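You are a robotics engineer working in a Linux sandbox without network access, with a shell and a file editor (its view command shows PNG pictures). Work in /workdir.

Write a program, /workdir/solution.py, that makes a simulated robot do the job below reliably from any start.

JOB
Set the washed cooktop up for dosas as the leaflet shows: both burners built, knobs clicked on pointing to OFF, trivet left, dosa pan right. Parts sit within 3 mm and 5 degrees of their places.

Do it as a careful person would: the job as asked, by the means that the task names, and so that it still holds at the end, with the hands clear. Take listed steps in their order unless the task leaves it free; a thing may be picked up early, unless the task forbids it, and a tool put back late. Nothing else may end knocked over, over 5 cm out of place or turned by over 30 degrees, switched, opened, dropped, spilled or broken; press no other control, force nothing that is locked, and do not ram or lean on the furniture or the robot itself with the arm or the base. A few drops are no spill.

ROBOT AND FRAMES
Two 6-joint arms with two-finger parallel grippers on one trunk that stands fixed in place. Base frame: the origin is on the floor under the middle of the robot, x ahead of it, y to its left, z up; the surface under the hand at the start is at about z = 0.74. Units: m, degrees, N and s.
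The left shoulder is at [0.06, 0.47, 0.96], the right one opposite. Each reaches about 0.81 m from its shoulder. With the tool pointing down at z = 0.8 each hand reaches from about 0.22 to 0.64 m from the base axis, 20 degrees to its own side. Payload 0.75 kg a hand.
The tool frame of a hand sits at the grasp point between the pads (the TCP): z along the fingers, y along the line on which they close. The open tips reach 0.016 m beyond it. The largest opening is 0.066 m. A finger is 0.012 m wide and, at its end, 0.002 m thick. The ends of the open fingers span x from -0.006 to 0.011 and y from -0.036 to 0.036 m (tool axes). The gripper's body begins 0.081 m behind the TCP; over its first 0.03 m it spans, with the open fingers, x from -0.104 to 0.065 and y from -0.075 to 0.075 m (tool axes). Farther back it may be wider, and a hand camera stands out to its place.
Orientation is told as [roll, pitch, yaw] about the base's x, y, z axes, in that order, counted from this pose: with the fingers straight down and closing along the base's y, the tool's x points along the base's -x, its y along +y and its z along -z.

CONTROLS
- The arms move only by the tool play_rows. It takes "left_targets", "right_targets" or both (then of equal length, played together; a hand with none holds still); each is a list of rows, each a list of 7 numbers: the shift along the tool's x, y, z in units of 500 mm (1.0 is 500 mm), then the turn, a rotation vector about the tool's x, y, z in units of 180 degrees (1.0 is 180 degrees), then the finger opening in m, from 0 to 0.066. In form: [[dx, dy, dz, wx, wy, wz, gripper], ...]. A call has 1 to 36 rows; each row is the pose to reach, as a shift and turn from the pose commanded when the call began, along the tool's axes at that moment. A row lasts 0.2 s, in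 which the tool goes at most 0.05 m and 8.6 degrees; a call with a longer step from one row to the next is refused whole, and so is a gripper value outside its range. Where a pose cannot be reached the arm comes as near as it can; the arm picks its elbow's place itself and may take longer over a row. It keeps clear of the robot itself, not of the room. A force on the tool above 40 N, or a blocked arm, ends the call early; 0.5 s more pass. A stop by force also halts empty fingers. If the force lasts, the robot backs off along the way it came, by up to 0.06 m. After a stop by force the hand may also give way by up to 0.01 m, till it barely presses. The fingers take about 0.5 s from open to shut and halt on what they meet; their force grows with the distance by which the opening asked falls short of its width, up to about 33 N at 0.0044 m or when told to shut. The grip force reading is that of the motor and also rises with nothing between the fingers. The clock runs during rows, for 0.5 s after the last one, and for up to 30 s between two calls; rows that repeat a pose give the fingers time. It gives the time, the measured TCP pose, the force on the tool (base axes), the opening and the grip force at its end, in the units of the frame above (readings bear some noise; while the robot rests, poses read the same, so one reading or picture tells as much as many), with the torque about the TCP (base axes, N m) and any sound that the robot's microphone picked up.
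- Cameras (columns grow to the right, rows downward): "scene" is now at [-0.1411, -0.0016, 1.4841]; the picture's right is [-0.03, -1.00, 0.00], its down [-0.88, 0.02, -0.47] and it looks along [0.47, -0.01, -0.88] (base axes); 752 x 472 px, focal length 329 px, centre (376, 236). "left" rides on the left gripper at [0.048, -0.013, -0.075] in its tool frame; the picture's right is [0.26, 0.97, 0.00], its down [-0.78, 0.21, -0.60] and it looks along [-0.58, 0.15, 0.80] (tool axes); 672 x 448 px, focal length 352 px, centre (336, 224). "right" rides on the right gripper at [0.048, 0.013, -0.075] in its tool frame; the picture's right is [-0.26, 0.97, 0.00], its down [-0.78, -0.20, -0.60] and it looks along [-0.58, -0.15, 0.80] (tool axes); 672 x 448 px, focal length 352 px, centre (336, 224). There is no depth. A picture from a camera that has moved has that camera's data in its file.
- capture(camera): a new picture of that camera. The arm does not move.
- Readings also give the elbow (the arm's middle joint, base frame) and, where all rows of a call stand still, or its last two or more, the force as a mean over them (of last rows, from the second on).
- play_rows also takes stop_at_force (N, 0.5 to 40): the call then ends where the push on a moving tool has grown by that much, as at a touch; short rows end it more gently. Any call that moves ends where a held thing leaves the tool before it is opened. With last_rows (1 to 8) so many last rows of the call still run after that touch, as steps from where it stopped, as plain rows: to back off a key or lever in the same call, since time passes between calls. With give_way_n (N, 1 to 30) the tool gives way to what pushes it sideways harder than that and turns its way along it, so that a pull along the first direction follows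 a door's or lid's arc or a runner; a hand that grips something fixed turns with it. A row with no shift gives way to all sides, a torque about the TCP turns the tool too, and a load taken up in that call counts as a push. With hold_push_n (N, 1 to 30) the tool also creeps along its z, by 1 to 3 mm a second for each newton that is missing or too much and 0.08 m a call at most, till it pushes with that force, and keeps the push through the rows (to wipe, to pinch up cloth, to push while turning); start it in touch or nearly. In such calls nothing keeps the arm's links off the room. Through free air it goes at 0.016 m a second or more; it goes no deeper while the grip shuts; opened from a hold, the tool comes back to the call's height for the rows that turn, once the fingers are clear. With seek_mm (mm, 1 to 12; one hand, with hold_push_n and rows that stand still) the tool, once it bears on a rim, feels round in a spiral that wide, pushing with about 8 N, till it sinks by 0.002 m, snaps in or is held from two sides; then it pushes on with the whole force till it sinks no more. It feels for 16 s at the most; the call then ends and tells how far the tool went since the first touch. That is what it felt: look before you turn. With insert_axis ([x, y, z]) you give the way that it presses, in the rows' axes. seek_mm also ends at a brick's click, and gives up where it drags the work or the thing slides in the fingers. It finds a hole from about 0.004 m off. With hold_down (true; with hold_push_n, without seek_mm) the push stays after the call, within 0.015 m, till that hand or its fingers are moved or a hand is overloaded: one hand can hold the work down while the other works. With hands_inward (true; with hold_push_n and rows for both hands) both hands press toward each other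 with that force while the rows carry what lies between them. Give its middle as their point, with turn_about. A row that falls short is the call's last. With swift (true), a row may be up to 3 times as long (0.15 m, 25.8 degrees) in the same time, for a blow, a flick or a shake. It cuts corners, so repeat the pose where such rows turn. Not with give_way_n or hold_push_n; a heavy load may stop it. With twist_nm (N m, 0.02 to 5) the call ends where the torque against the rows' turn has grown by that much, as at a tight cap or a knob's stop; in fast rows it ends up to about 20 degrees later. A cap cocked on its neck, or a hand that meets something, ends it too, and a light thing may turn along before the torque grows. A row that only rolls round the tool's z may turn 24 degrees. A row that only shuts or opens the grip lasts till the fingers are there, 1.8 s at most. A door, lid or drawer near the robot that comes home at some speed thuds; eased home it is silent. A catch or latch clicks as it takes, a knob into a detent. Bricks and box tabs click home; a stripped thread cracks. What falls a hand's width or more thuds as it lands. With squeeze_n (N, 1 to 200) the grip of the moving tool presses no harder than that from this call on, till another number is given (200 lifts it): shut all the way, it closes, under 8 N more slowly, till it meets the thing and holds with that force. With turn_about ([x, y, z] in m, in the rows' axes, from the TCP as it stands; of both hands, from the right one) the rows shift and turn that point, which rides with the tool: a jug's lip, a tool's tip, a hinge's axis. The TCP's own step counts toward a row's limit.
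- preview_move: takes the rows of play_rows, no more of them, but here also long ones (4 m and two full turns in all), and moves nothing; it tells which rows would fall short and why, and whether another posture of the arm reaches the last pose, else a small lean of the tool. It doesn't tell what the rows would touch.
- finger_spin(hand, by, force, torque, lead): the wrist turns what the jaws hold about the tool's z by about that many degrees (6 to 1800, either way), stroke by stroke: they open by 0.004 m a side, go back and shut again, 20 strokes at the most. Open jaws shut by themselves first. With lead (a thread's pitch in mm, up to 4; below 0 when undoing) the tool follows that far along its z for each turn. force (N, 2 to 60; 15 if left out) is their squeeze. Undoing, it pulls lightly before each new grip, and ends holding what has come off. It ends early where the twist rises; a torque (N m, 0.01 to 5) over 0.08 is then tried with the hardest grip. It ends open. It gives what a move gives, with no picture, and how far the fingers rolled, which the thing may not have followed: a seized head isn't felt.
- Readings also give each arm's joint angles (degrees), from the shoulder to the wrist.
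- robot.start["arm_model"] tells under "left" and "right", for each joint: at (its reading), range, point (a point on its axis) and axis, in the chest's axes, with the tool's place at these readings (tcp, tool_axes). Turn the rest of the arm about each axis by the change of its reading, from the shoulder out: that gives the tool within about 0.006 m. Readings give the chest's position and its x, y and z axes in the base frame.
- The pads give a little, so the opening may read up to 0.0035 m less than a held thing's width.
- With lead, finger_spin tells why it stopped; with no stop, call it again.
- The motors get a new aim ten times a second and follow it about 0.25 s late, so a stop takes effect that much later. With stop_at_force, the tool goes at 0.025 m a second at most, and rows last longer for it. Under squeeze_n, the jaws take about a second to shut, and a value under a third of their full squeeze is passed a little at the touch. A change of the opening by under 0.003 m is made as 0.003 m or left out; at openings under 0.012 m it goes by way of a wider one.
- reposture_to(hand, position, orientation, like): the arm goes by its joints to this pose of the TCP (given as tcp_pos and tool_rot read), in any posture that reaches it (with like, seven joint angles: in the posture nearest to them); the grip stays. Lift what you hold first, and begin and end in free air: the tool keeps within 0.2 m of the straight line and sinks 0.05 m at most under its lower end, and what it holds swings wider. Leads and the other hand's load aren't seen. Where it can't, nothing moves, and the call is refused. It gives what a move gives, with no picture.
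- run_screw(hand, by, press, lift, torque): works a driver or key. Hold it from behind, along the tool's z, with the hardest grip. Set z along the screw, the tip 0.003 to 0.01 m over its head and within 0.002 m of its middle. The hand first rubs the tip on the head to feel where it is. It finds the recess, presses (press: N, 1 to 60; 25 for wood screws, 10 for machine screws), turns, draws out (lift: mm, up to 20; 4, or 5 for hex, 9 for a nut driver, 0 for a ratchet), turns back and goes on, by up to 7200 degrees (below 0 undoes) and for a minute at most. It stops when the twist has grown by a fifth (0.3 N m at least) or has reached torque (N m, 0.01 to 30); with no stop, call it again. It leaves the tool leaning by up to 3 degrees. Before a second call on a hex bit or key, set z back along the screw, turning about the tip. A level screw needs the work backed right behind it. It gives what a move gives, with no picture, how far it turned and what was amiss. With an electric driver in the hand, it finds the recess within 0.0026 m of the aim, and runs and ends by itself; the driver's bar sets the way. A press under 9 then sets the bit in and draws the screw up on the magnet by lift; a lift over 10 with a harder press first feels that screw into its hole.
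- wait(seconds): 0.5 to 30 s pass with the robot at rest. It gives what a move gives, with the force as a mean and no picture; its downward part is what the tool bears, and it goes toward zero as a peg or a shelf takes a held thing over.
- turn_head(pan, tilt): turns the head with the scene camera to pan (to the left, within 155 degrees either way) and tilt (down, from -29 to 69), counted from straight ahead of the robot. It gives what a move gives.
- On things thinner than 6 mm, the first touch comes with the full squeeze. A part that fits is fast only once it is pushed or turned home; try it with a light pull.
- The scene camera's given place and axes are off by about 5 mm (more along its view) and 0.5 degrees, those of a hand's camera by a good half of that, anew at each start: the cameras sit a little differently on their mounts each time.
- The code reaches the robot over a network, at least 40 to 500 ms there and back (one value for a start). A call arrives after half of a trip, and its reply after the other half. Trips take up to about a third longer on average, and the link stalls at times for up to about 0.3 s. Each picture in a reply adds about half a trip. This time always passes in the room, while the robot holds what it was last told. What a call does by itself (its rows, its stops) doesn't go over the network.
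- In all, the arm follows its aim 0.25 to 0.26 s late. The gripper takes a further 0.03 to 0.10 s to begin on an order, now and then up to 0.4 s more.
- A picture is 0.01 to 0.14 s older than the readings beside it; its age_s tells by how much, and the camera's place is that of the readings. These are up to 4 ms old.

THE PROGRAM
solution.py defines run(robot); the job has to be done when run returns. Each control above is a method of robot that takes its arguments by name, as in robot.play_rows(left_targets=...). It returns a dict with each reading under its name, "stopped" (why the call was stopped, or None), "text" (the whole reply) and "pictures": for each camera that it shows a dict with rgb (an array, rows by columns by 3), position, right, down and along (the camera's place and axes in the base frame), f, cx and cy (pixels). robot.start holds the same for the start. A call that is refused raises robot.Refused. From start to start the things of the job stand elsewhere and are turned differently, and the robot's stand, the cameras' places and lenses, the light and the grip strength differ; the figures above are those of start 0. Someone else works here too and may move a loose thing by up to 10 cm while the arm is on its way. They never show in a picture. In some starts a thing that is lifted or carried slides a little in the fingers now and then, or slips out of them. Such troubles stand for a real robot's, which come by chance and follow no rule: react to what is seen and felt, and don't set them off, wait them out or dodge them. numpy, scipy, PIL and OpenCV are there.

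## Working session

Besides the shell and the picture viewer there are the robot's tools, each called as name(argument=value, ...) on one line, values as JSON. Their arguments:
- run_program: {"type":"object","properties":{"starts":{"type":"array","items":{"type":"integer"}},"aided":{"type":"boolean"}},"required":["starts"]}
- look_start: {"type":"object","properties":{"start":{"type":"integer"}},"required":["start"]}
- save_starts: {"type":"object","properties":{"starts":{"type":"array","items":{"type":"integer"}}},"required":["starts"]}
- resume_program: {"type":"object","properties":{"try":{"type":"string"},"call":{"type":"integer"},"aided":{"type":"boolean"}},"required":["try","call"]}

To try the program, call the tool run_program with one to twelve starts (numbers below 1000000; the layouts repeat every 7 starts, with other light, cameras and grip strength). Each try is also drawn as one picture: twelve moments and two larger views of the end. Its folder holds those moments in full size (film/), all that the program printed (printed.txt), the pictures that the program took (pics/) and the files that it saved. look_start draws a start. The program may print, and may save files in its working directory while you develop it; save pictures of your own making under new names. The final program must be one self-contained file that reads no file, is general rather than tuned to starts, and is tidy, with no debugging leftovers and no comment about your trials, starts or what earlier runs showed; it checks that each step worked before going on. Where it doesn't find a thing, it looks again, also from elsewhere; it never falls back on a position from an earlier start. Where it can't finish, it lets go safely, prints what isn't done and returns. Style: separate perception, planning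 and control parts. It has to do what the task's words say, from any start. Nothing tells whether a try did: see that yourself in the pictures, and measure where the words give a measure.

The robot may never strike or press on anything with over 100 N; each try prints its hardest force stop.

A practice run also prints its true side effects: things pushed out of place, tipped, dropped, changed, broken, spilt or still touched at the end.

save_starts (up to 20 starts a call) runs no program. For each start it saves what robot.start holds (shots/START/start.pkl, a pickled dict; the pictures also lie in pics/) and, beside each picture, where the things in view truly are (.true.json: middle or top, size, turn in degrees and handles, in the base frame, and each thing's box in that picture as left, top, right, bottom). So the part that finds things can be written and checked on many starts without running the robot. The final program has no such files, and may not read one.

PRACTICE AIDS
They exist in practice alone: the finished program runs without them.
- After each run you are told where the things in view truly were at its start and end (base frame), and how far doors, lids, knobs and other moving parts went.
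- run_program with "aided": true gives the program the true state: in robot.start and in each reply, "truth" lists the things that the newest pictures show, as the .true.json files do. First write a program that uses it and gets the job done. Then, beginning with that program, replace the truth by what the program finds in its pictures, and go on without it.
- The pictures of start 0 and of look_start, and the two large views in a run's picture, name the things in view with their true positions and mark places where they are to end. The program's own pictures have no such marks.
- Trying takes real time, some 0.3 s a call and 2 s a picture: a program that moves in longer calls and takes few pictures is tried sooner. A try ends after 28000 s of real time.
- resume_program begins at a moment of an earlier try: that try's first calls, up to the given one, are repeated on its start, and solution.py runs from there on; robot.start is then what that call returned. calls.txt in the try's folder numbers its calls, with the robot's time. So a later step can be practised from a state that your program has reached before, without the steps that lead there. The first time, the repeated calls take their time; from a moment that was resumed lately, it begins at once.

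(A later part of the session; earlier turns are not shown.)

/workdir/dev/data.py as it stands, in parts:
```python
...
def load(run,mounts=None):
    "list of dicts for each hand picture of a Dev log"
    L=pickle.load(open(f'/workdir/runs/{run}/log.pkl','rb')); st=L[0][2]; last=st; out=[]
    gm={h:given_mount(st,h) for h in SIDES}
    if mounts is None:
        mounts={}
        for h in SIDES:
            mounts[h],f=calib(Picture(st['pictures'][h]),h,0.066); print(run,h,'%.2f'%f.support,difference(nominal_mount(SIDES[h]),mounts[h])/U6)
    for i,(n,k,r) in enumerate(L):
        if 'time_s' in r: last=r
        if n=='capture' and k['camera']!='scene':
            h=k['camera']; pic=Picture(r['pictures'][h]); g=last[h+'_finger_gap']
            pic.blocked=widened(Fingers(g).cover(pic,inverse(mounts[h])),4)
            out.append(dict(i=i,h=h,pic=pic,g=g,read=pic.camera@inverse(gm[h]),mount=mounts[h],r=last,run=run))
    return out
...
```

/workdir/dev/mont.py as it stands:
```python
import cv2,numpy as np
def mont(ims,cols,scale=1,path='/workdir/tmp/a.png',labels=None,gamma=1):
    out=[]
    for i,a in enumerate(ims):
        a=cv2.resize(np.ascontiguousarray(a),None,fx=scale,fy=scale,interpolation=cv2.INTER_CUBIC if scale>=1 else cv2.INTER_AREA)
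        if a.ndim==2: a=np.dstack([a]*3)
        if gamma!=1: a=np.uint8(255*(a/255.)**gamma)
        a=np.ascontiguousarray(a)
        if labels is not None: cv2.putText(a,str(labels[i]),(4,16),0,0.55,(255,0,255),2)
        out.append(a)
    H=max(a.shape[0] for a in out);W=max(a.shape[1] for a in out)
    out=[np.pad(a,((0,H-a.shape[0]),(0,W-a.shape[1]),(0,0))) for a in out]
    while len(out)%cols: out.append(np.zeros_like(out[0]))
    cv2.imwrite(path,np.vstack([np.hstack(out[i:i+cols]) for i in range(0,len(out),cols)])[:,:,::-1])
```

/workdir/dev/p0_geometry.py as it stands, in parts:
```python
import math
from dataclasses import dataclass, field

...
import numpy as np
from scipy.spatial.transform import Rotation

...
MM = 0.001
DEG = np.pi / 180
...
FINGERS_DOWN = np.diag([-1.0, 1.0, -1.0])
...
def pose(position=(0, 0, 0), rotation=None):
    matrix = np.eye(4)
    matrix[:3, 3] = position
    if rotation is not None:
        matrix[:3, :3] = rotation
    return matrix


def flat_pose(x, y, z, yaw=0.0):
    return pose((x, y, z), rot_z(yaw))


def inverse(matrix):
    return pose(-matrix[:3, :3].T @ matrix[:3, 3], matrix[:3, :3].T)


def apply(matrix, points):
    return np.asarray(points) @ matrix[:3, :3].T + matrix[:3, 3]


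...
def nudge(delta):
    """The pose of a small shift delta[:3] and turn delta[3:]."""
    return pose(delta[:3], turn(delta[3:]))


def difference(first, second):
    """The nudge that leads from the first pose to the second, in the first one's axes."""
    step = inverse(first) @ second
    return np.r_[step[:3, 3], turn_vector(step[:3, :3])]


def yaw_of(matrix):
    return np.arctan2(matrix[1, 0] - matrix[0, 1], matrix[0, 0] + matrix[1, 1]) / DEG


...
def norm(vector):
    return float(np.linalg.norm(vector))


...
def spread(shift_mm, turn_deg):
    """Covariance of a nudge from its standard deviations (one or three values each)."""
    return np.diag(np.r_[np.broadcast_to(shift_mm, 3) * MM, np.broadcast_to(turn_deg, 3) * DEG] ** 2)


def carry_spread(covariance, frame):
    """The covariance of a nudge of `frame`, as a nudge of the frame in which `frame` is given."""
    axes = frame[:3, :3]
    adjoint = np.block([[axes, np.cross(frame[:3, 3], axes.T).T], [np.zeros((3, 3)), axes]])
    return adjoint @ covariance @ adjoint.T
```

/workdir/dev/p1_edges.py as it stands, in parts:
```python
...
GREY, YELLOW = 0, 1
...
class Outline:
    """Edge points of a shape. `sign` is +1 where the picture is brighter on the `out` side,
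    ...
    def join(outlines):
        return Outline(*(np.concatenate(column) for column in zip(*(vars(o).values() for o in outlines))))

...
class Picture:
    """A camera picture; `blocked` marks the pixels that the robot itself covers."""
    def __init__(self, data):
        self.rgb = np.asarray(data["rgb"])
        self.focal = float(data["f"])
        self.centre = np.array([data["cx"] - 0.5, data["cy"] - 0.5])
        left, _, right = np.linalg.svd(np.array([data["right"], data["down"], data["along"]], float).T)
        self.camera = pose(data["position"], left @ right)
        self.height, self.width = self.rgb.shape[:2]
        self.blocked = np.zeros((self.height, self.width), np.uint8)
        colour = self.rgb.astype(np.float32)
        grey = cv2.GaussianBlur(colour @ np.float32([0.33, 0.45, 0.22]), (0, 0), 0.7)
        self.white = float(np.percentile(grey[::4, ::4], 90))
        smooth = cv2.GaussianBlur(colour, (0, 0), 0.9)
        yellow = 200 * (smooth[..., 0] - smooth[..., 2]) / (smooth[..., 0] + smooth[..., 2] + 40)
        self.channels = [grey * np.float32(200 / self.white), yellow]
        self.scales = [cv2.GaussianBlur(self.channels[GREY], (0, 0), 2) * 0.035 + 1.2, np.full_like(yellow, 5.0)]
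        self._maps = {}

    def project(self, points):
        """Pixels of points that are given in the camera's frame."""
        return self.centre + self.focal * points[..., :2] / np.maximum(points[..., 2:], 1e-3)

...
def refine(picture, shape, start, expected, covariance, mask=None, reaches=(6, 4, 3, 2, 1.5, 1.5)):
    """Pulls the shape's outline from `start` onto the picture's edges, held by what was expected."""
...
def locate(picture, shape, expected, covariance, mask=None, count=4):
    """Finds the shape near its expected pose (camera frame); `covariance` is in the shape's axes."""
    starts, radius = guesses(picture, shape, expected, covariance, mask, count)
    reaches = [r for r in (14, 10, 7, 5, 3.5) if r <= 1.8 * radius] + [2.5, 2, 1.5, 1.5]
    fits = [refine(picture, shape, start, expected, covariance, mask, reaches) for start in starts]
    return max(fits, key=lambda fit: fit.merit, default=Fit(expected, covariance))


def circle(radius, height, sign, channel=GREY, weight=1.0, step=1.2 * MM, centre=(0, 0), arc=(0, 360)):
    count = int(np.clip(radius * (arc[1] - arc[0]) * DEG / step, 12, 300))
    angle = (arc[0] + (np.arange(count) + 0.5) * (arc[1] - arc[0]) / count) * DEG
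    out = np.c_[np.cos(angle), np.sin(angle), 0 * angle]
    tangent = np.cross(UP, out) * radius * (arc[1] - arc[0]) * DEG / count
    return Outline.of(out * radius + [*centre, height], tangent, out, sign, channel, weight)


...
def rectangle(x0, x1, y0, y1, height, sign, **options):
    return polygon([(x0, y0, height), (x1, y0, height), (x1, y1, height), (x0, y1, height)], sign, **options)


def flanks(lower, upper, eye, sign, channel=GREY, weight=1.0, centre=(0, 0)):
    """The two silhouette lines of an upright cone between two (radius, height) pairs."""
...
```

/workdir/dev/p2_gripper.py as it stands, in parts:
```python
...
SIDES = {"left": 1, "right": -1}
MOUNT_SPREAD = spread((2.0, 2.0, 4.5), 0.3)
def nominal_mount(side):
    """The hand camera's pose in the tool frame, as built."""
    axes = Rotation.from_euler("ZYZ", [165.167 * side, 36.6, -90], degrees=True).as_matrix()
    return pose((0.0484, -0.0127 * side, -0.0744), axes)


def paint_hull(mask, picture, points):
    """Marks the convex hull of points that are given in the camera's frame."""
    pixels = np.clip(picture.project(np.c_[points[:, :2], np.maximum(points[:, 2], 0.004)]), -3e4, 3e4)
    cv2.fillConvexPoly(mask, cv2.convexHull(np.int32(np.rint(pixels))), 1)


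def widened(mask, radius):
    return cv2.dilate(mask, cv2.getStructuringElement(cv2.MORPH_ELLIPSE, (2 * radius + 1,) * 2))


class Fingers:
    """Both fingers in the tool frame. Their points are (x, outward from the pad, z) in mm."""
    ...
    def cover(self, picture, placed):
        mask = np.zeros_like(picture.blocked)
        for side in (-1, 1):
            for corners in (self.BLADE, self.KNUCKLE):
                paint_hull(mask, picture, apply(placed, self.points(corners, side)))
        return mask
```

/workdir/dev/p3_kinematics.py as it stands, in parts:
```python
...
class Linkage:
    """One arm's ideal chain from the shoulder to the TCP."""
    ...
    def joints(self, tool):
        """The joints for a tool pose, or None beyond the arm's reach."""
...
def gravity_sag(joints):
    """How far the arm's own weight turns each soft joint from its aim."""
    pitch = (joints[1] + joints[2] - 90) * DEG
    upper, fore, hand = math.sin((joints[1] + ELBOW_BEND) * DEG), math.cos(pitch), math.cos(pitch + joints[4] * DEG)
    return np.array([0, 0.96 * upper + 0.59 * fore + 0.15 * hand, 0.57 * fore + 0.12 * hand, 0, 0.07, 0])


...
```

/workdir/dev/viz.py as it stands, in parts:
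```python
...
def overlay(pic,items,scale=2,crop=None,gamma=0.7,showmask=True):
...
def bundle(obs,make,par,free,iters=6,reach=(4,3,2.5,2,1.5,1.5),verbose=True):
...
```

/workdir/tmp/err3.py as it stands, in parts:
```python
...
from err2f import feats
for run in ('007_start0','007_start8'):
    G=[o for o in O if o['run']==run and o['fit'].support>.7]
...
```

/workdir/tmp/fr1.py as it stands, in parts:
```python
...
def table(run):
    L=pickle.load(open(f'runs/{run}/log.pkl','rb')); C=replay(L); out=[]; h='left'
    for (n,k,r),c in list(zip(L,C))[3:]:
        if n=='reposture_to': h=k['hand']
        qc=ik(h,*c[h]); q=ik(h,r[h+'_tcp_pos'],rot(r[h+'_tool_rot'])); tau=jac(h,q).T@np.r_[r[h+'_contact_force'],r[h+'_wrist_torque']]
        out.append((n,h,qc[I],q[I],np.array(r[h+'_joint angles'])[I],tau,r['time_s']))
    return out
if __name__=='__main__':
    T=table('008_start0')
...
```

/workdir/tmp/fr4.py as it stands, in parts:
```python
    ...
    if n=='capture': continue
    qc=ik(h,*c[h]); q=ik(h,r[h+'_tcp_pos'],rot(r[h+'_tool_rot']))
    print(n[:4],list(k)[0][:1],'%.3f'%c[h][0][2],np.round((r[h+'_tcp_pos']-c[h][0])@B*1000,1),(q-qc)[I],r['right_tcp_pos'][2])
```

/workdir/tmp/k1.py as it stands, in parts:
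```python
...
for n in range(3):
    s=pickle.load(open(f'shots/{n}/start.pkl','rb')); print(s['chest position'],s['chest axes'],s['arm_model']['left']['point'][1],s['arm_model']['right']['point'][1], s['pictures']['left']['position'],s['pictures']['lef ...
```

```bash
cd /workdir; cat > dev/p4_shapes.py <<'E'
from p3_kinematics import *  #dev

# ======================================================================================
# Perception 2: the things of the job. Each has its origin in the middle of its foot.
# `hulls` are convex pieces that cover it; `period` is the turn after which it looks the same.
# ======================================================================================


def rim_points(radius, height, count=16, centre=(0, 0), arc=(0, 360)):
    angle = np.linspace(*arc, count) * DEG
    return np.c_[centre[0] + radius * np.cos(angle), centre[1] + radius * np.sin(angle), np.full(count, height)]


def drum(*rims):
    """A convex hull round (radius, height) pairs in mm."""
    return np.vstack([rim_points(radius * MM, height * MM, 21) for radius, height in rims])


def hoop(*rims):
    """Convex pieces of a ring whose section has these (radius, height) corners in mm."""
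    return [np.vstack([rim_points(radius * MM, height * MM, 3, arc=(angle, angle + 20)) for radius, height in rims])
            for angle in range(0, 360, 20)]


def block(xs, ys, zs):
    return np.array([(x, y, z) for x in xs for y in ys for z in zs], float)


class Cooktop:
    """Its origin lies on the top, halfway between the burners; x points to the back."""
    name, period, height = "cooktop", 360, 0.0
    ABOVE_TABLE = 0.094
    BURNER_Y, DIAL_X, WELL_RADIUS = 0.135, -0.1657, 0.0834
    FRONT, BACK, HALF_WIDTH = -0.2047, 0.1258, 0.2698
    SOCKET_TOP, DIAL_TOP = -0.0428, 0.0019
    LABELS = ((0.037, 0.0), (0.0, 0.0459), (-0.012, -0.0449))
    hulls = [block((FRONT, BACK), (-HALF_WIDTH, HALF_WIDTH), (0,))]

    def __init__(self):
        lines = [rectangle(self.FRONT, self.BACK, -self.HALF_WIDTH, self.HALF_WIDTH, 0, 0, weight=0.25, step=3 * MM)]
        sockets = []
        for y in (-self.BURNER_Y, self.BURNER_Y):
            lines.append(circle(self.WELL_RADIUS, 0, 1, centre=(0, y), step=2 * MM))
            lines.append(circle(0.0265, self.DIAL_TOP, -1, centre=(self.DIAL_X, y), weight=0.5))
            for label_x, label_y in np.add(self.LABELS, (self.DIAL_X, y)):
                lines.append(rectangle(label_x - 0.0054, label_x + 0.0054, label_y - 0.0139, label_y + 0.0139,
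                                       0.0002, 1))
            sockets += [circle(radius, self.SOCKET_TOP, sign, centre=(0, y), weight=0.5)
                        for radius, sign in ((0.024, -1), (0.0184, 1))]
        self.top, self.sockets = Outline.join(lines), Outline.join(sockets)

    def outline(self, eye):
        points = self.sockets.points
        crossing = points + (eye - points) * -points[:, 2:] / (eye[2] - points[:, 2:])
        off_burner = np.hypot(crossing[:, 0], crossing[:, 1] - np.sign(points[:, 1]) * self.BURNER_Y)
        lines = [self.top, self.sockets[off_burner < self.WELL_RADIUS - 3 * MM]]
        for y in (-self.BURNER_Y, self.BURNER_Y):
            lines += flanks((0.0027, 0.003), (0.0027, 0.011), eye, -1, YELLOW, centre=(self.DIAL_X, y))
        return Outline.join(lines)
E
cat > dev/p5_world.py <<'E'
from p4_shapes import *  #dev

# ======================================================================================
# Perception 3: one Kalman filter for the poses of the things and the errors of arms and cameras.
# ======================================================================================

FIT_FLOOR = spread(0.15, 0.05)


class HeadCamera:
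    name = "scene"
    prior = spread((5, 5, 8), 0.5)

    def __init__(self):
        self.errors = np.zeros(6)

    def viewpoint(self, picture, errors):
        return picture.camera @ nudge(errors)


class Hand:
    """Where a hand and its camera truly are. `errors` holds the joints' zero offsets, the flex of shoulder
    and elbow, a fixed nudge of the tool, and a nudge that only holds near the present posture."""
    LOCAL, LOCAL_SPREAD = slice(14, 20), spread(0.45, 0.15)
    prior = block_diag(np.diag([1.0, 1.0, 1.0, 1.8, 2.0, 3.2, 0.25, 0.3]) ** 2, spread(0.8, 0.25), LOCAL_SPREAD)

    def __init__(self, name, start):
        self.name, self.side = name, SIDES[name]
        self.linkage = Linkage(self.side, np.add(start["chest position"], start["arm_model"][name]["point"][1]))
        self.told_mount = inverse(read_tool(start, name)) @ Picture(start["pictures"][name]).camera
        self.mount = nominal_mount(self.side)
        self.errors = np.zeros(len(self.prior))
        self.last_joints = np.zeros(6)

    def offsets(self, joints, errors):
        return errors[:6] + np.r_[0, errors[6:8], 0, 0, 0] * gravity_sag(joints)

    def tool(self, joints, errors=None):
        errors = self.errors if errors is None else errors
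        return self.linkage.tool(joints + self.offsets(joints, errors)) @ nudge(errors[8:14] + errors[self.LOCAL])

    def joints_for(self, tool):
        """The joint readings at which the hand truly has this pose, or None."""
        ideal = self.linkage.joints(tool @ inverse(nudge(self.errors[8:14] + self.errors[self.LOCAL])))
        return None if ideal is None else ideal - self.offsets(ideal, self.errors)

    def joints_in(self, picture):
        return self.linkage.joints(picture.camera @ inverse(self.told_mount))

    def viewpoint(self, picture, errors):
        return self.tool(self.joints_in(picture), errors) @ self.mount

    def find_mount(self, pictures, gap):
        """Fits the camera's seat to the fingers, which stay dark while the background changes."""
        backdrop = pictures[0].with_pixels(np.percentile([picture.rgb for picture in pictures], 80, axis=0))
        expected = inverse(nominal_mount(self.side))
        covariance = carry_spread(MOUNT_SPREAD, inverse(expected))
        fit = locate(backdrop, Fingers(gap), expected, covariance, count=6)
        for _ in range(2):
            fit = refine(backdrop, Fingers(gap), fit.pose, expected, covariance, reaches=(8, 5, 3, 2, 1.5, 1.5))
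        log("mount", self.name, fit.support, difference(inverse(expected), inverse(fit.pose)) / U6)  #dev
        if fit.support > 0.6:
            self.mount = inverse(fit.pose)
        return fit.support > 0.6


def read_tool(readings, name):
    rotation = Rotation.from_euler("xyz", readings[name + "_tool_rot"], degrees=True).as_matrix()
    return pose(readings[name + "_tcp_pos"], rotation @ FINGERS_DOWN)


@dataclass(eq=False)
class Thing:
    """`pose` is in the base frame (None while unknown), but in the tool frame while a hand holds it."""
    shape: object
    pose: np.ndarray = None
    holder: Hand = None
    prior = np.zeros((6, 6))


@dataclass
class View:
    picture: Picture
    camera: object
    gap: float = 0.0

    @property
    def eye(self):
        return self.camera.viewpoint(self.picture, self.camera.errors)


class World:
    def __init__(self, start, shapes):
        self.head = HeadCamera()
        self.hands = {name: Hand(name, start) for name in SIDES}
        self.cooktop = Thing(Cooktop())
        self.parts = [Thing(shape) for shape in shapes]
        self.cameras = [self.head, *self.hands.values()]
        members = self.cameras + [self.cooktop] + self.parts
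        ends = np.cumsum([len(member.prior) for member in members])
        self.span = {member: np.arange(end - len(member.prior), end) for member, end in zip(members, ends)}
        self.covariance = block_diag(*(member.prior for member in members))

    @property
    def table_height(self):
        return self.cooktop.pose[2, 3] - Cooktop.ABOVE_TABLE

    def put(self, thing, where, covariance, holder=None):
        """Starts a thing's estimate afresh."""
        thing.pose, thing.holder = where, holder
        self.covariance[self.span[thing], :] = self.covariance[:, self.span[thing]] = 0
        self.loosen(thing, covariance)

    def loosen(self, thing, covariance):
        self.covariance[np.ix_(self.span[thing], self.span[thing])] += covariance

    def fade_local_error(self, hand, joints):
        kept = np.exp(-np.abs(joints - hand.last_joints).max() / 30)
        hand.last_joints = joints
        hand.errors[hand.LOCAL] *= kept
        local = self.span[hand][hand.LOCAL]
        self.covariance[local, :] *= kept
        self.covariance[:, local] *= kept
        self.covariance[np.ix_(local, local)] += (1 - kept ** 2) * hand.LOCAL_SPREAD

    def view(self, picture, camera, gap=0.0):
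        if camera is not self.head:
            self.fade_local_error(camera, camera.joints_in(picture))
            picture.blocked = widened(Fingers(gap).cover(picture, inverse(camera.mount)), 4)
        return View(picture, camera, gap)

    def relative(self, view, thing, errors):
        """The thing's pose in the camera's frame."""
        if thing.holder is not None:
            return inverse(thing.holder.mount) @ thing.pose
        return inverse(view.camera.viewpoint(view.picture, errors)) @ thing.pose

    def predict(self, view, thing):
        """Where the thing should show, how sure that is, and how it depends on the filter's state."""
        errors = view.camera.errors
        expected = self.relative(view, thing, errors)
        slopes = np.zeros((6, len(self.covariance)))
        slopes[:, self.span[thing]] = np.eye(6)
        if thing.holder is None:
            for index, step in zip(self.span[view.camera], np.eye(len(errors)) * 1e-5):
                slopes[:, index] = difference(expected, self.relative(view, thing, errors + step)) / 1e-5
        return expected, slopes @ self.covariance @ slopes.T + FIT_FLOOR, slopes

    def hidden(self, view, thing, where):
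        """The pixels where the robot or something higher may cover a thing at this pose."""
        mask, from_base = np.zeros_like(view.picture.blocked), inverse(view.eye)
        top = where[2, 3] + thing.shape.height
        for other in [self.cooktop] + self.parts:
            if other is thing or other.pose is None or other.holder not in (None, view.camera):
                continue
            placed = other.pose if other.holder is None else view.eye @ inverse(other.holder.mount) @ other.pose
            for hull in other.shape.hulls:
                points = apply(placed, hull)
                if points[:, 2].max() > top - 0.002:
                    paint_hull(mask, view.picture, apply(from_base, points))
        if top < PLATFORM[0, 2]:
            paint_hull(mask, view.picture, apply(from_base, PLATFORM))
        return widened(mask, 2) | view.picture.blocked

    def observe(self, view, thing, least=0.5):
        """Looks for the thing where it is expected and, if it shows there, takes in what is seen."""
        expected, covariance, slopes = self.predict(view, thing)
        mask = self.hidden(view, thing, view.eye @ expected)
        fit = locate(view.picture, thing.shape, expected, covariance, mask)
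        good = fit.support >= least and fit.length >= 12 and fit.surprise < 5.5
        log_fit(self, view, thing, expected, fit, mask, good)  #dev
        if not good:
            return None
        if fit.surprise > 0.5 and norm(difference(expected, fit.pose)[:3]) > 5 * MM:
            self.correct(self.covariance @ slopes.T @ np.linalg.solve(covariance, difference(expected, fit.pose)))
            expected, covariance, slopes = self.predict(view, thing)
            fit = refine(view.picture, thing.shape, fit.pose, expected, covariance, mask, (2, 1.5))
        gain = self.covariance @ slopes.T @ np.linalg.inv(covariance)
        self.correct(gain @ difference(expected, fit.pose))
        self.covariance -= gain @ (covariance - fit.covariance) @ gain.T
        self.covariance = (self.covariance + self.covariance.T) / 2
        return fit

    def correct(self, step):
        for camera in self.cameras:
            camera.errors += step[self.span[camera]]
        for thing in [self.cooktop] + self.parts:
            if thing.pose is not None:
                thing.pose = thing.pose @ nudge(step[self.span[thing]])
E
python3 - <<'E'
p='/workdir/dev/p0_geometry.py'; s=open(p).read()
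s=s.replace('import math\nfrom dataclasses import dataclass, field','import copy\nimport math\nfrom dataclasses import dataclass')
s=s.replace('from scipy.spatial.transform import Rotation','from scipy.linalg import block_diag\nfrom scipy.spatial.transform import Rotation\nfrom devlog import log, log_fit, log_call, log_save, U6  #dev')
open(p,'w').write(s)
p='/workdir/dev/p1_edges.py'; s=open(p).read()
s=s.replace('''        self.rgb = np.asarray(data["rgb"])
        self.focal''','''        self.focal''')
s=s.replace('''        self.height, self.width = self.rgb.shape[:2]
''','''        self.prepare(data["rgb"])

    def with_pixels(self, rgb):
        other = copy.copy(self)
        other.prepare(rgb)
        return other

    def prepare(self, rgb):
        self.rgb = np.uint8(rgb)
        self.height, self.width = self.rgb.shape[:2]
''')
open(p,'w').write(s)
p='/workdir/dev/p2_gripper.py'; s=open(p).read()
s=s.replace('''    """Marks the convex hull of points that are given in the camera's frame."""
    pixels = np.clip(picture.project(np.c_[points[:, :2], np.maximum(points[:, 2], 0.004)]), -3e4, 3e4)
    cv2.fillConvexPoly''','''    """Marks the convex hull of points that are given in the camera's frame."""
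    near = 0.01
    ahead, behind = points[points[:, 2] >= near], points[points[:, 2] < near]
    if len(ahead) == 0:
        return
    share = (ahead[:, None, 2:] - near) / (ahead[:, None, 2:] - behind[None, :, 2:])
    cuts = ahead[:, None] + share * (behind[None] - ahead[:, None])
    pixels = np.clip(picture.project(np.vstack([ahead, cuts.reshape(-1, 3)])), -3e4, 3e4)
    cv2.fillConvexPoly''')
open(p,'w').write(s)
p='/workdir/dev/p4_shapes.py'; s=open(p).read()
s=s.replace('''class Cooktop:''','''PLATFORM = block((-0.3, 0.185), (-0.62, 0.62), (0.835,))


class Cooktop:''')
open(p,'w').write(s)
E
cat > dev/devlog.py <<'E'
import numpy as np, pickle, time, cv2, os
np.set_printoptions(suppress=True,linewidth=220,precision=2)
U6=np.r_[[.001]*3,[np.pi/180]*3]
S=dict(f=None,calls=[],n=0,t=0,fits=0,draw=False,stdout=False,keep=False,start=None)
def fmt(a): return '%.3g'%a if isinstance(a,(float,np.floating)) and abs(a)<100 else '%.0f'%a if isinstance(a,(float,np.floating)) else str(a)
def log(*a):
    s='[%d %.0fs] '%(S['n'],S['t'])+' '.join(map(fmt,a))
    if S['stdout']: print(s)
    if S['f']: S['f'].write(s+'\n'); S['f'].flush()
def log_call(name,k,r):
    S['n']+=1; S['t']=r.get('time_s',S['t'])
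    if S['keep']: S['calls'].append((name,k,r))
    if 'truth' in r: S['truth']=r['truth']
    if r.get('stopped'): log('STOP',name,r['stopped'])
    for l in r.get('text','').split('\n'):
        if any(w in l.lower() for w in ('sound','heard','click','thud','short','microph')): log('  >',l[:200])
def log_save():
    if S['keep']: pickle.dump(S['calls'],open('log.pkl','wb'))
def log_fit(world,view,thing,expected,fit,mask,good):
    from p0_geometry import difference
    log('  fit',view.camera.name,thing.shape.name,'held' if thing.holder else '','OK' if good else 'BAD','sup',fit.support,'len',round(fit.length),'sur',fit.surprise,difference(expected,fit.pose)/U6,'sd',np.sqrt(np.diag(fit.covariance))/U6)
    if S['draw']:
        from viz import overlay
        t0=time.process_time()
        os.makedirs('fits',exist_ok=True); a=overlay(view.picture,[(thing.shape,fit.pose,mask)],1.5)
        cv2.imwrite('fits/%03d_%s%s.jpg'%(S['n'],thing.shape.name.replace(' ','_'),'' if good else '_BAD'),a[:,:,::-1])
E
cat > tmp/w1.py <<'E'
import sys; sys.path.insert(0,'dev')
from p5_world import *
import pickle,devlog,time; devlog.S['stdout']='-v' in sys.argv
def calibrated(run,use=None):
    L=pickle.load(open(f'runs/{run}/log.pkl','rb')); st=L[0][2]; W=World(st,[]); last=st; P=[]
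    for i,(n,k,r) in enumerate(L):
        if 'time_s' in r: last=r
        if n=='capture': P.append((k['camera'],r['pictures'][k['camera']],last.get(k['camera']+'_finger_gap')))
    W.put(W.cooktop,flat_pose(.61,-.03,.834),spread((30,30,4),(.05,.05,2)))
    W.observe(W.view(Picture(P[0][1]),W.head),W.cooktop)
    for h in SIDES:
        Q=[p for p in P if p[0]==h][7:]; Q=[Q[i] for i in use] if use else Q
        pics=[Picture(p[1]) for p in Q]; W.hands[h].find_mount(pics,.066)
        for p in pics: W.observe(W.view(p,W.hands[h],.066),W.cooktop)
    return W
if __name__=='__main__':
  for run in ('007_start0','007_start8'):
    for use in (None,[0,23,27,-5,-3,-2]):
        t=time.time(); W=calibrated(run,use); print(run,time.time()-t,W.cooktop.pose[:3,3]*1000,yaw_of(W.cooktop.pose),W.head.errors/U6)
        for h in W.hands.values(): print(h.errors[:8],h.errors[8:14]/U6,np.sqrt(np.diag(W.covariance)[W.span[h]][:8]),difference(nominal_mount(h.side),h.mount)/U6)
        if use is None and run[-1]=='0': pickle.dump(W,open('tmp/W0.pkl','wb'))
E
python3 tmp/w1.py
```

```text
007_start0 4.522680759429932 [593.61 -51.96 838.03] -0.11588819188163099 [-4.07 -5.6  10.63  0.55  0.27 -0.02]
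[-0.21 -0.23 -0.5   0.85 -2.32  1.95  0.05  0.1 ] [-1.   -0.78 -0.45  0.09  0.01 -0.01] [0.08 0.32 0.31 0.08 0.2  0.27 0.15 0.28] [ 1.45 -0.85 -1.83  0.02  0.17  0.12]
[-0.16 -0.01 -0.45 -0.05 -1.46 -1.45  0.01 -0.09] [-1.44 -0.21 -0.07 -0.16  0.02 -0.01] [0.07 0.29 0.3  0.07 0.22 0.27 0.16 0.27] [ 0.84  1.49 -2.45 -0.14 -0.13 -0.12]
007_start0 1.1828105449676514 [593.82 -52.29 837.19] -0.1215798591409276 [-3.95 -5.61 11.36  0.53  0.29 -0.02]
[-0.21 -0.17 -0.46  0.88 -2.39  1.96  0.07  0.01] [-1.01 -0.8  -0.4   0.08  0.05 -0.01] [0.12 0.43 0.58 0.1  0.38 0.29 0.2  0.29] [ 1.46 -0.89 -1.8   0.    0.16  0.11]
[-0.2   0.09 -0.42 -0.05 -1.58 -1.49 -0.01 -0.04] [-1.35 -0.18 -0.25 -0.15  0.04 -0.01] [0.13 0.38 0.47 0.1  0.37 0.29 0.18 0.29] [ 0.8   1.48 -2.46 -0.15 -0.11 -0.12]
007_start8 3.7310445308685303 [582.49 -54.5  834.23] -0.5143388471351561 [-1.96 -2.2  -3.78  0.16  0.48  0.98]
[ 1.08  0.46 -0.38 -1.57 -0.44  0.37 -0.02 -0.04] [-0.32  0.18 -0.1   0.13 -0.07 -0.  ] [0.07 0.32 0.31 0.08 0.2  0.27 0.15 0.28] [-0.7   1.09  9.54 -0.01  0.13 -0.06]
[-0.8  -0.03  0.26  0.83  1.08 -4.34  0.06  0.06] [-0.19 -0.05 -0.53 -0.12 -0.03 -0.03] [0.07 0.29 0.3  0.07 0.22 0.27 0.16 0.27] [ 0.32  0.61 -3.37  0.15  0.23  0.04]
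007_start8 1.1733338832855225 [582.98 -53.88 833.65] -0.47529400923894655 [-2.18 -1.79 -3.    0.19  0.47  0.94]
[ 1.02  0.39 -0.24 -1.58 -0.6   0.35 -0.   -0.01] [-0.34  0.16 -0.01  0.12 -0.07 -0.  ] [0.12 0.43 0.56 0.1  0.36 0.29 0.2  0.29] [-0.73  1.09  9.57  0.    0.14 -0.07]
[-0.77  0.13  0.09  0.79  1.05 -4.32  0.05  0.08] [-0.21 -0.05 -0.44 -0.16 -0.01 -0.03] [0.13 0.38 0.47 0.1  0.38 0.29 0.19 0.29] [ 0.3   0.59 -3.36  0.14  0.24  0.04]
```

```bash
cd /workdir; cat > tmp/m1.py <<'E'
import sys; sys.path.insert(0,'dev'); sys.path.insert(0,'tmp')
from p5_world import *
from viz import *
import pickle,json
W=pickle.load(open('tmp/W0.pkl','rb'))
L=pickle.load(open('runs/006_start0/log.pkl','rb')); V={}
for i,(n,k,r) in enumerate(L):
    if n=='capture' and k['camera']!='scene': h=k['camera']; V[i]=W.view(Picture(r['pictures'][h]),W.hands[h],.066)
for h in W.hands.values(): h.errors[h.LOCAL]=0
T=json.load(open('shots/0/pics/000_scene.true.json'))['things']
def tp(k,z=.743,dy=0): t=T[k]; return flat_pose(*t['centre'][:2],z,t['yaw']+dy)
def rectify(v,P,z,half,px):
    n=int(2*half/px); g=(np.arange(n)-(n-1)/2)*px; X,Y=np.meshgrid(g,-g); pts=np.stack([X,Y,np.full_like(X,z)],-1)
    uv=v.picture.project(apply(inverse(v.eye)@P,pts)).astype(np.float32); return cv2.remap(v.picture.rgb,uv[...,0],uv[...,1],cv2.INTER_CUBIC)
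class S:
    def __init__(s,f): s.outline=f
def mm(**k): return {a:b/1000 for a,b in k.items()}
def run(make,par,free,views,crop=None,scale=1,sd=(3,1.),count=6):
    obs=[]
    for i,k,*yo in views:
        v=V[i]; P=tp(k,dy=yo[0] if yo else 0); e=inverse(v.eye)@P; c=spread(sd[0],(.25,.25,sd[1])); f=locate(v.picture,make(par),e,c,count=count); obs.append(dict(pic=v.picture,pose=f.pose,expected=e,cov=c,v=v,P=P))
    if free: par=bundle(obs,make,par,free,verbose=False); par=bundle(obs,make,par,free,reach=(2,1.5,1.5,1.5))
    for o in obs: print('  %.2f'%(o['fit'].support if free else 0),difference(o['P'],o['v'].eye@o['pose'])/U6)
    return par,obs,[overlay(o['pic'],[(make(par),o['pose'],None)],scale,crop,.6)[::-1,::-1] for o in obs]
if __name__=='__main__':
    import fit1
    run(fit1.crown,mm(rb=14,R=29,z1=8,rt=23,H=16,rh=13.5),['rb','z1','rt','rh','H','R'],[(13,2),(17,6),(86,6),(9,2),(25,6),(29,2),(33,2),(33,6),(61,2),(5,2)])
    run(fit1.cup,mm(rs=15,z1=30,z2=46,z3=66,R=29,rp=11,z4=71,rh=9.5,H=73),['rs','z1','z2','z3','rp','z4','rh','H','R'],[(5,4),(9,4),(82,0),(13,4),(90,0),(5,0)])
    run(fit1.knob,mm(R=22.5,R2=21.5,z1=13,xf=20,wf=4,xm=0,wm=6.2,xb=-20,wb=5.5,H=32,p0=3.5,p1=19,pw=1.6),['R','R2','z1','wf','wm','xb','wb','p0','p1','pw','H'],[(21,11,90),(25,11,90),(86,10,90),(17,11,90),(17,10,90),(33,11,90),(9,10,90)])
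    mont([rectify(V[29],tp(8),.006,.07,.0002),rectify(V[33],tp(8),.006,.07,.0002),rectify(V[45],tp(9),.022,.19,.00054),rectify(V[49],tp(9),.022,.19,.00054)],2,gamma=.55)
E
python3 tmp/m1.py | tail -n +3
```

```text
sup 0.82 rb=13.71(0.10) z1=7.92(0.08) rt=22.54(0.09) rh=13.12(0.06) H=15.30(0.08) R=28.20(0.11)
  0.81 [-2.34  8.78  2.27  0.07 -0.09 -0.  ]
  0.82 [ 1.92  9.81  1.41  0.   -0.13  0.  ]
  0.80 [-0.09  9.87 -0.15 -0.09 -0.05 -0.  ]
  0.82 [-2.2   8.59  2.33  0.07 -0.07 -0.  ]
  0.79 [ 1.82  9.67  2.38  0.03 -0.01 -0.  ]
  0.84 [-2.07  8.65  1.65  0.01  0.03 -0.  ]
  0.88 [-5.23  8.15 -0.82  0.05 -0.11  0.  ]
  0.87 [-1.89  9.07 -1.09 -0.01 -0.08  0.  ]
  0.80 [-1.94  9.6   2.92 -0.07 -0.07 -0.  ]
  0.77 [-2.43  7.81  3.55  0.12  0.01  0.  ]
sup 0.64 rs=14.94(0.09) z1=29.42(0.31) z2=44.28(0.24) z3=63.80(0.31) rp=10.65(0.09) z4=68.80(0.34) rh=8.82(0.09) H=70.56(0.34) R=28.66(0.14)
  0.67 [-0.67  9.65  1.84 -0.08  0.19 -0.  ]
  0.71 [-1.07  8.81  1.58 -0.1   0.01 -0.  ]
  0.61 [ 4.09  9.43  1.7   0.04 -0.14  0.  ]
  0.66 [-0.6   9.65  1.7  -0.12 -0.01 -0.  ]
  0.53 [ 3.52  9.41  1.42 -0.04  0.02  0.  ]
  0.66 [ 4.49  9.02  1.69  0.1   0.05 -0.  ]
sup 0.82 R=21.44(0.13) R2=20.14(0.13) z1=14.17(0.23) wf=3.46(0.33) wm=5.92(0.17) xb=-19.32(0.22) wb=5.37(0.09) p0=3.53(0.18) p1=18.97(0.19) pw=1.62(0.03) H=32.48(0.22)
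  0.92 [ 3.33  9.   -1.21  0.03 -0.07 -0.2 ]
  0.73 [ 3.38  9.29 -0.4  -0.02  0.06 -0.2 ]
  0.92 [ 3.61 -9.1  -1.27 -0.03 -0.03 -0.32]
  0.85 [ 3.45  9.19 -0.82  0.17  0.02 -0.2 ]
  0.75 [ 4.61 -7.73 -1.4   0.   -0.01  0.06]
  0.81 [ 2.18  9.06 -1.72 -0.   -0.01 -0.25]
  0.74 [ 4.91 -6.24 -1.7   0.    0.02 -0.04]
```

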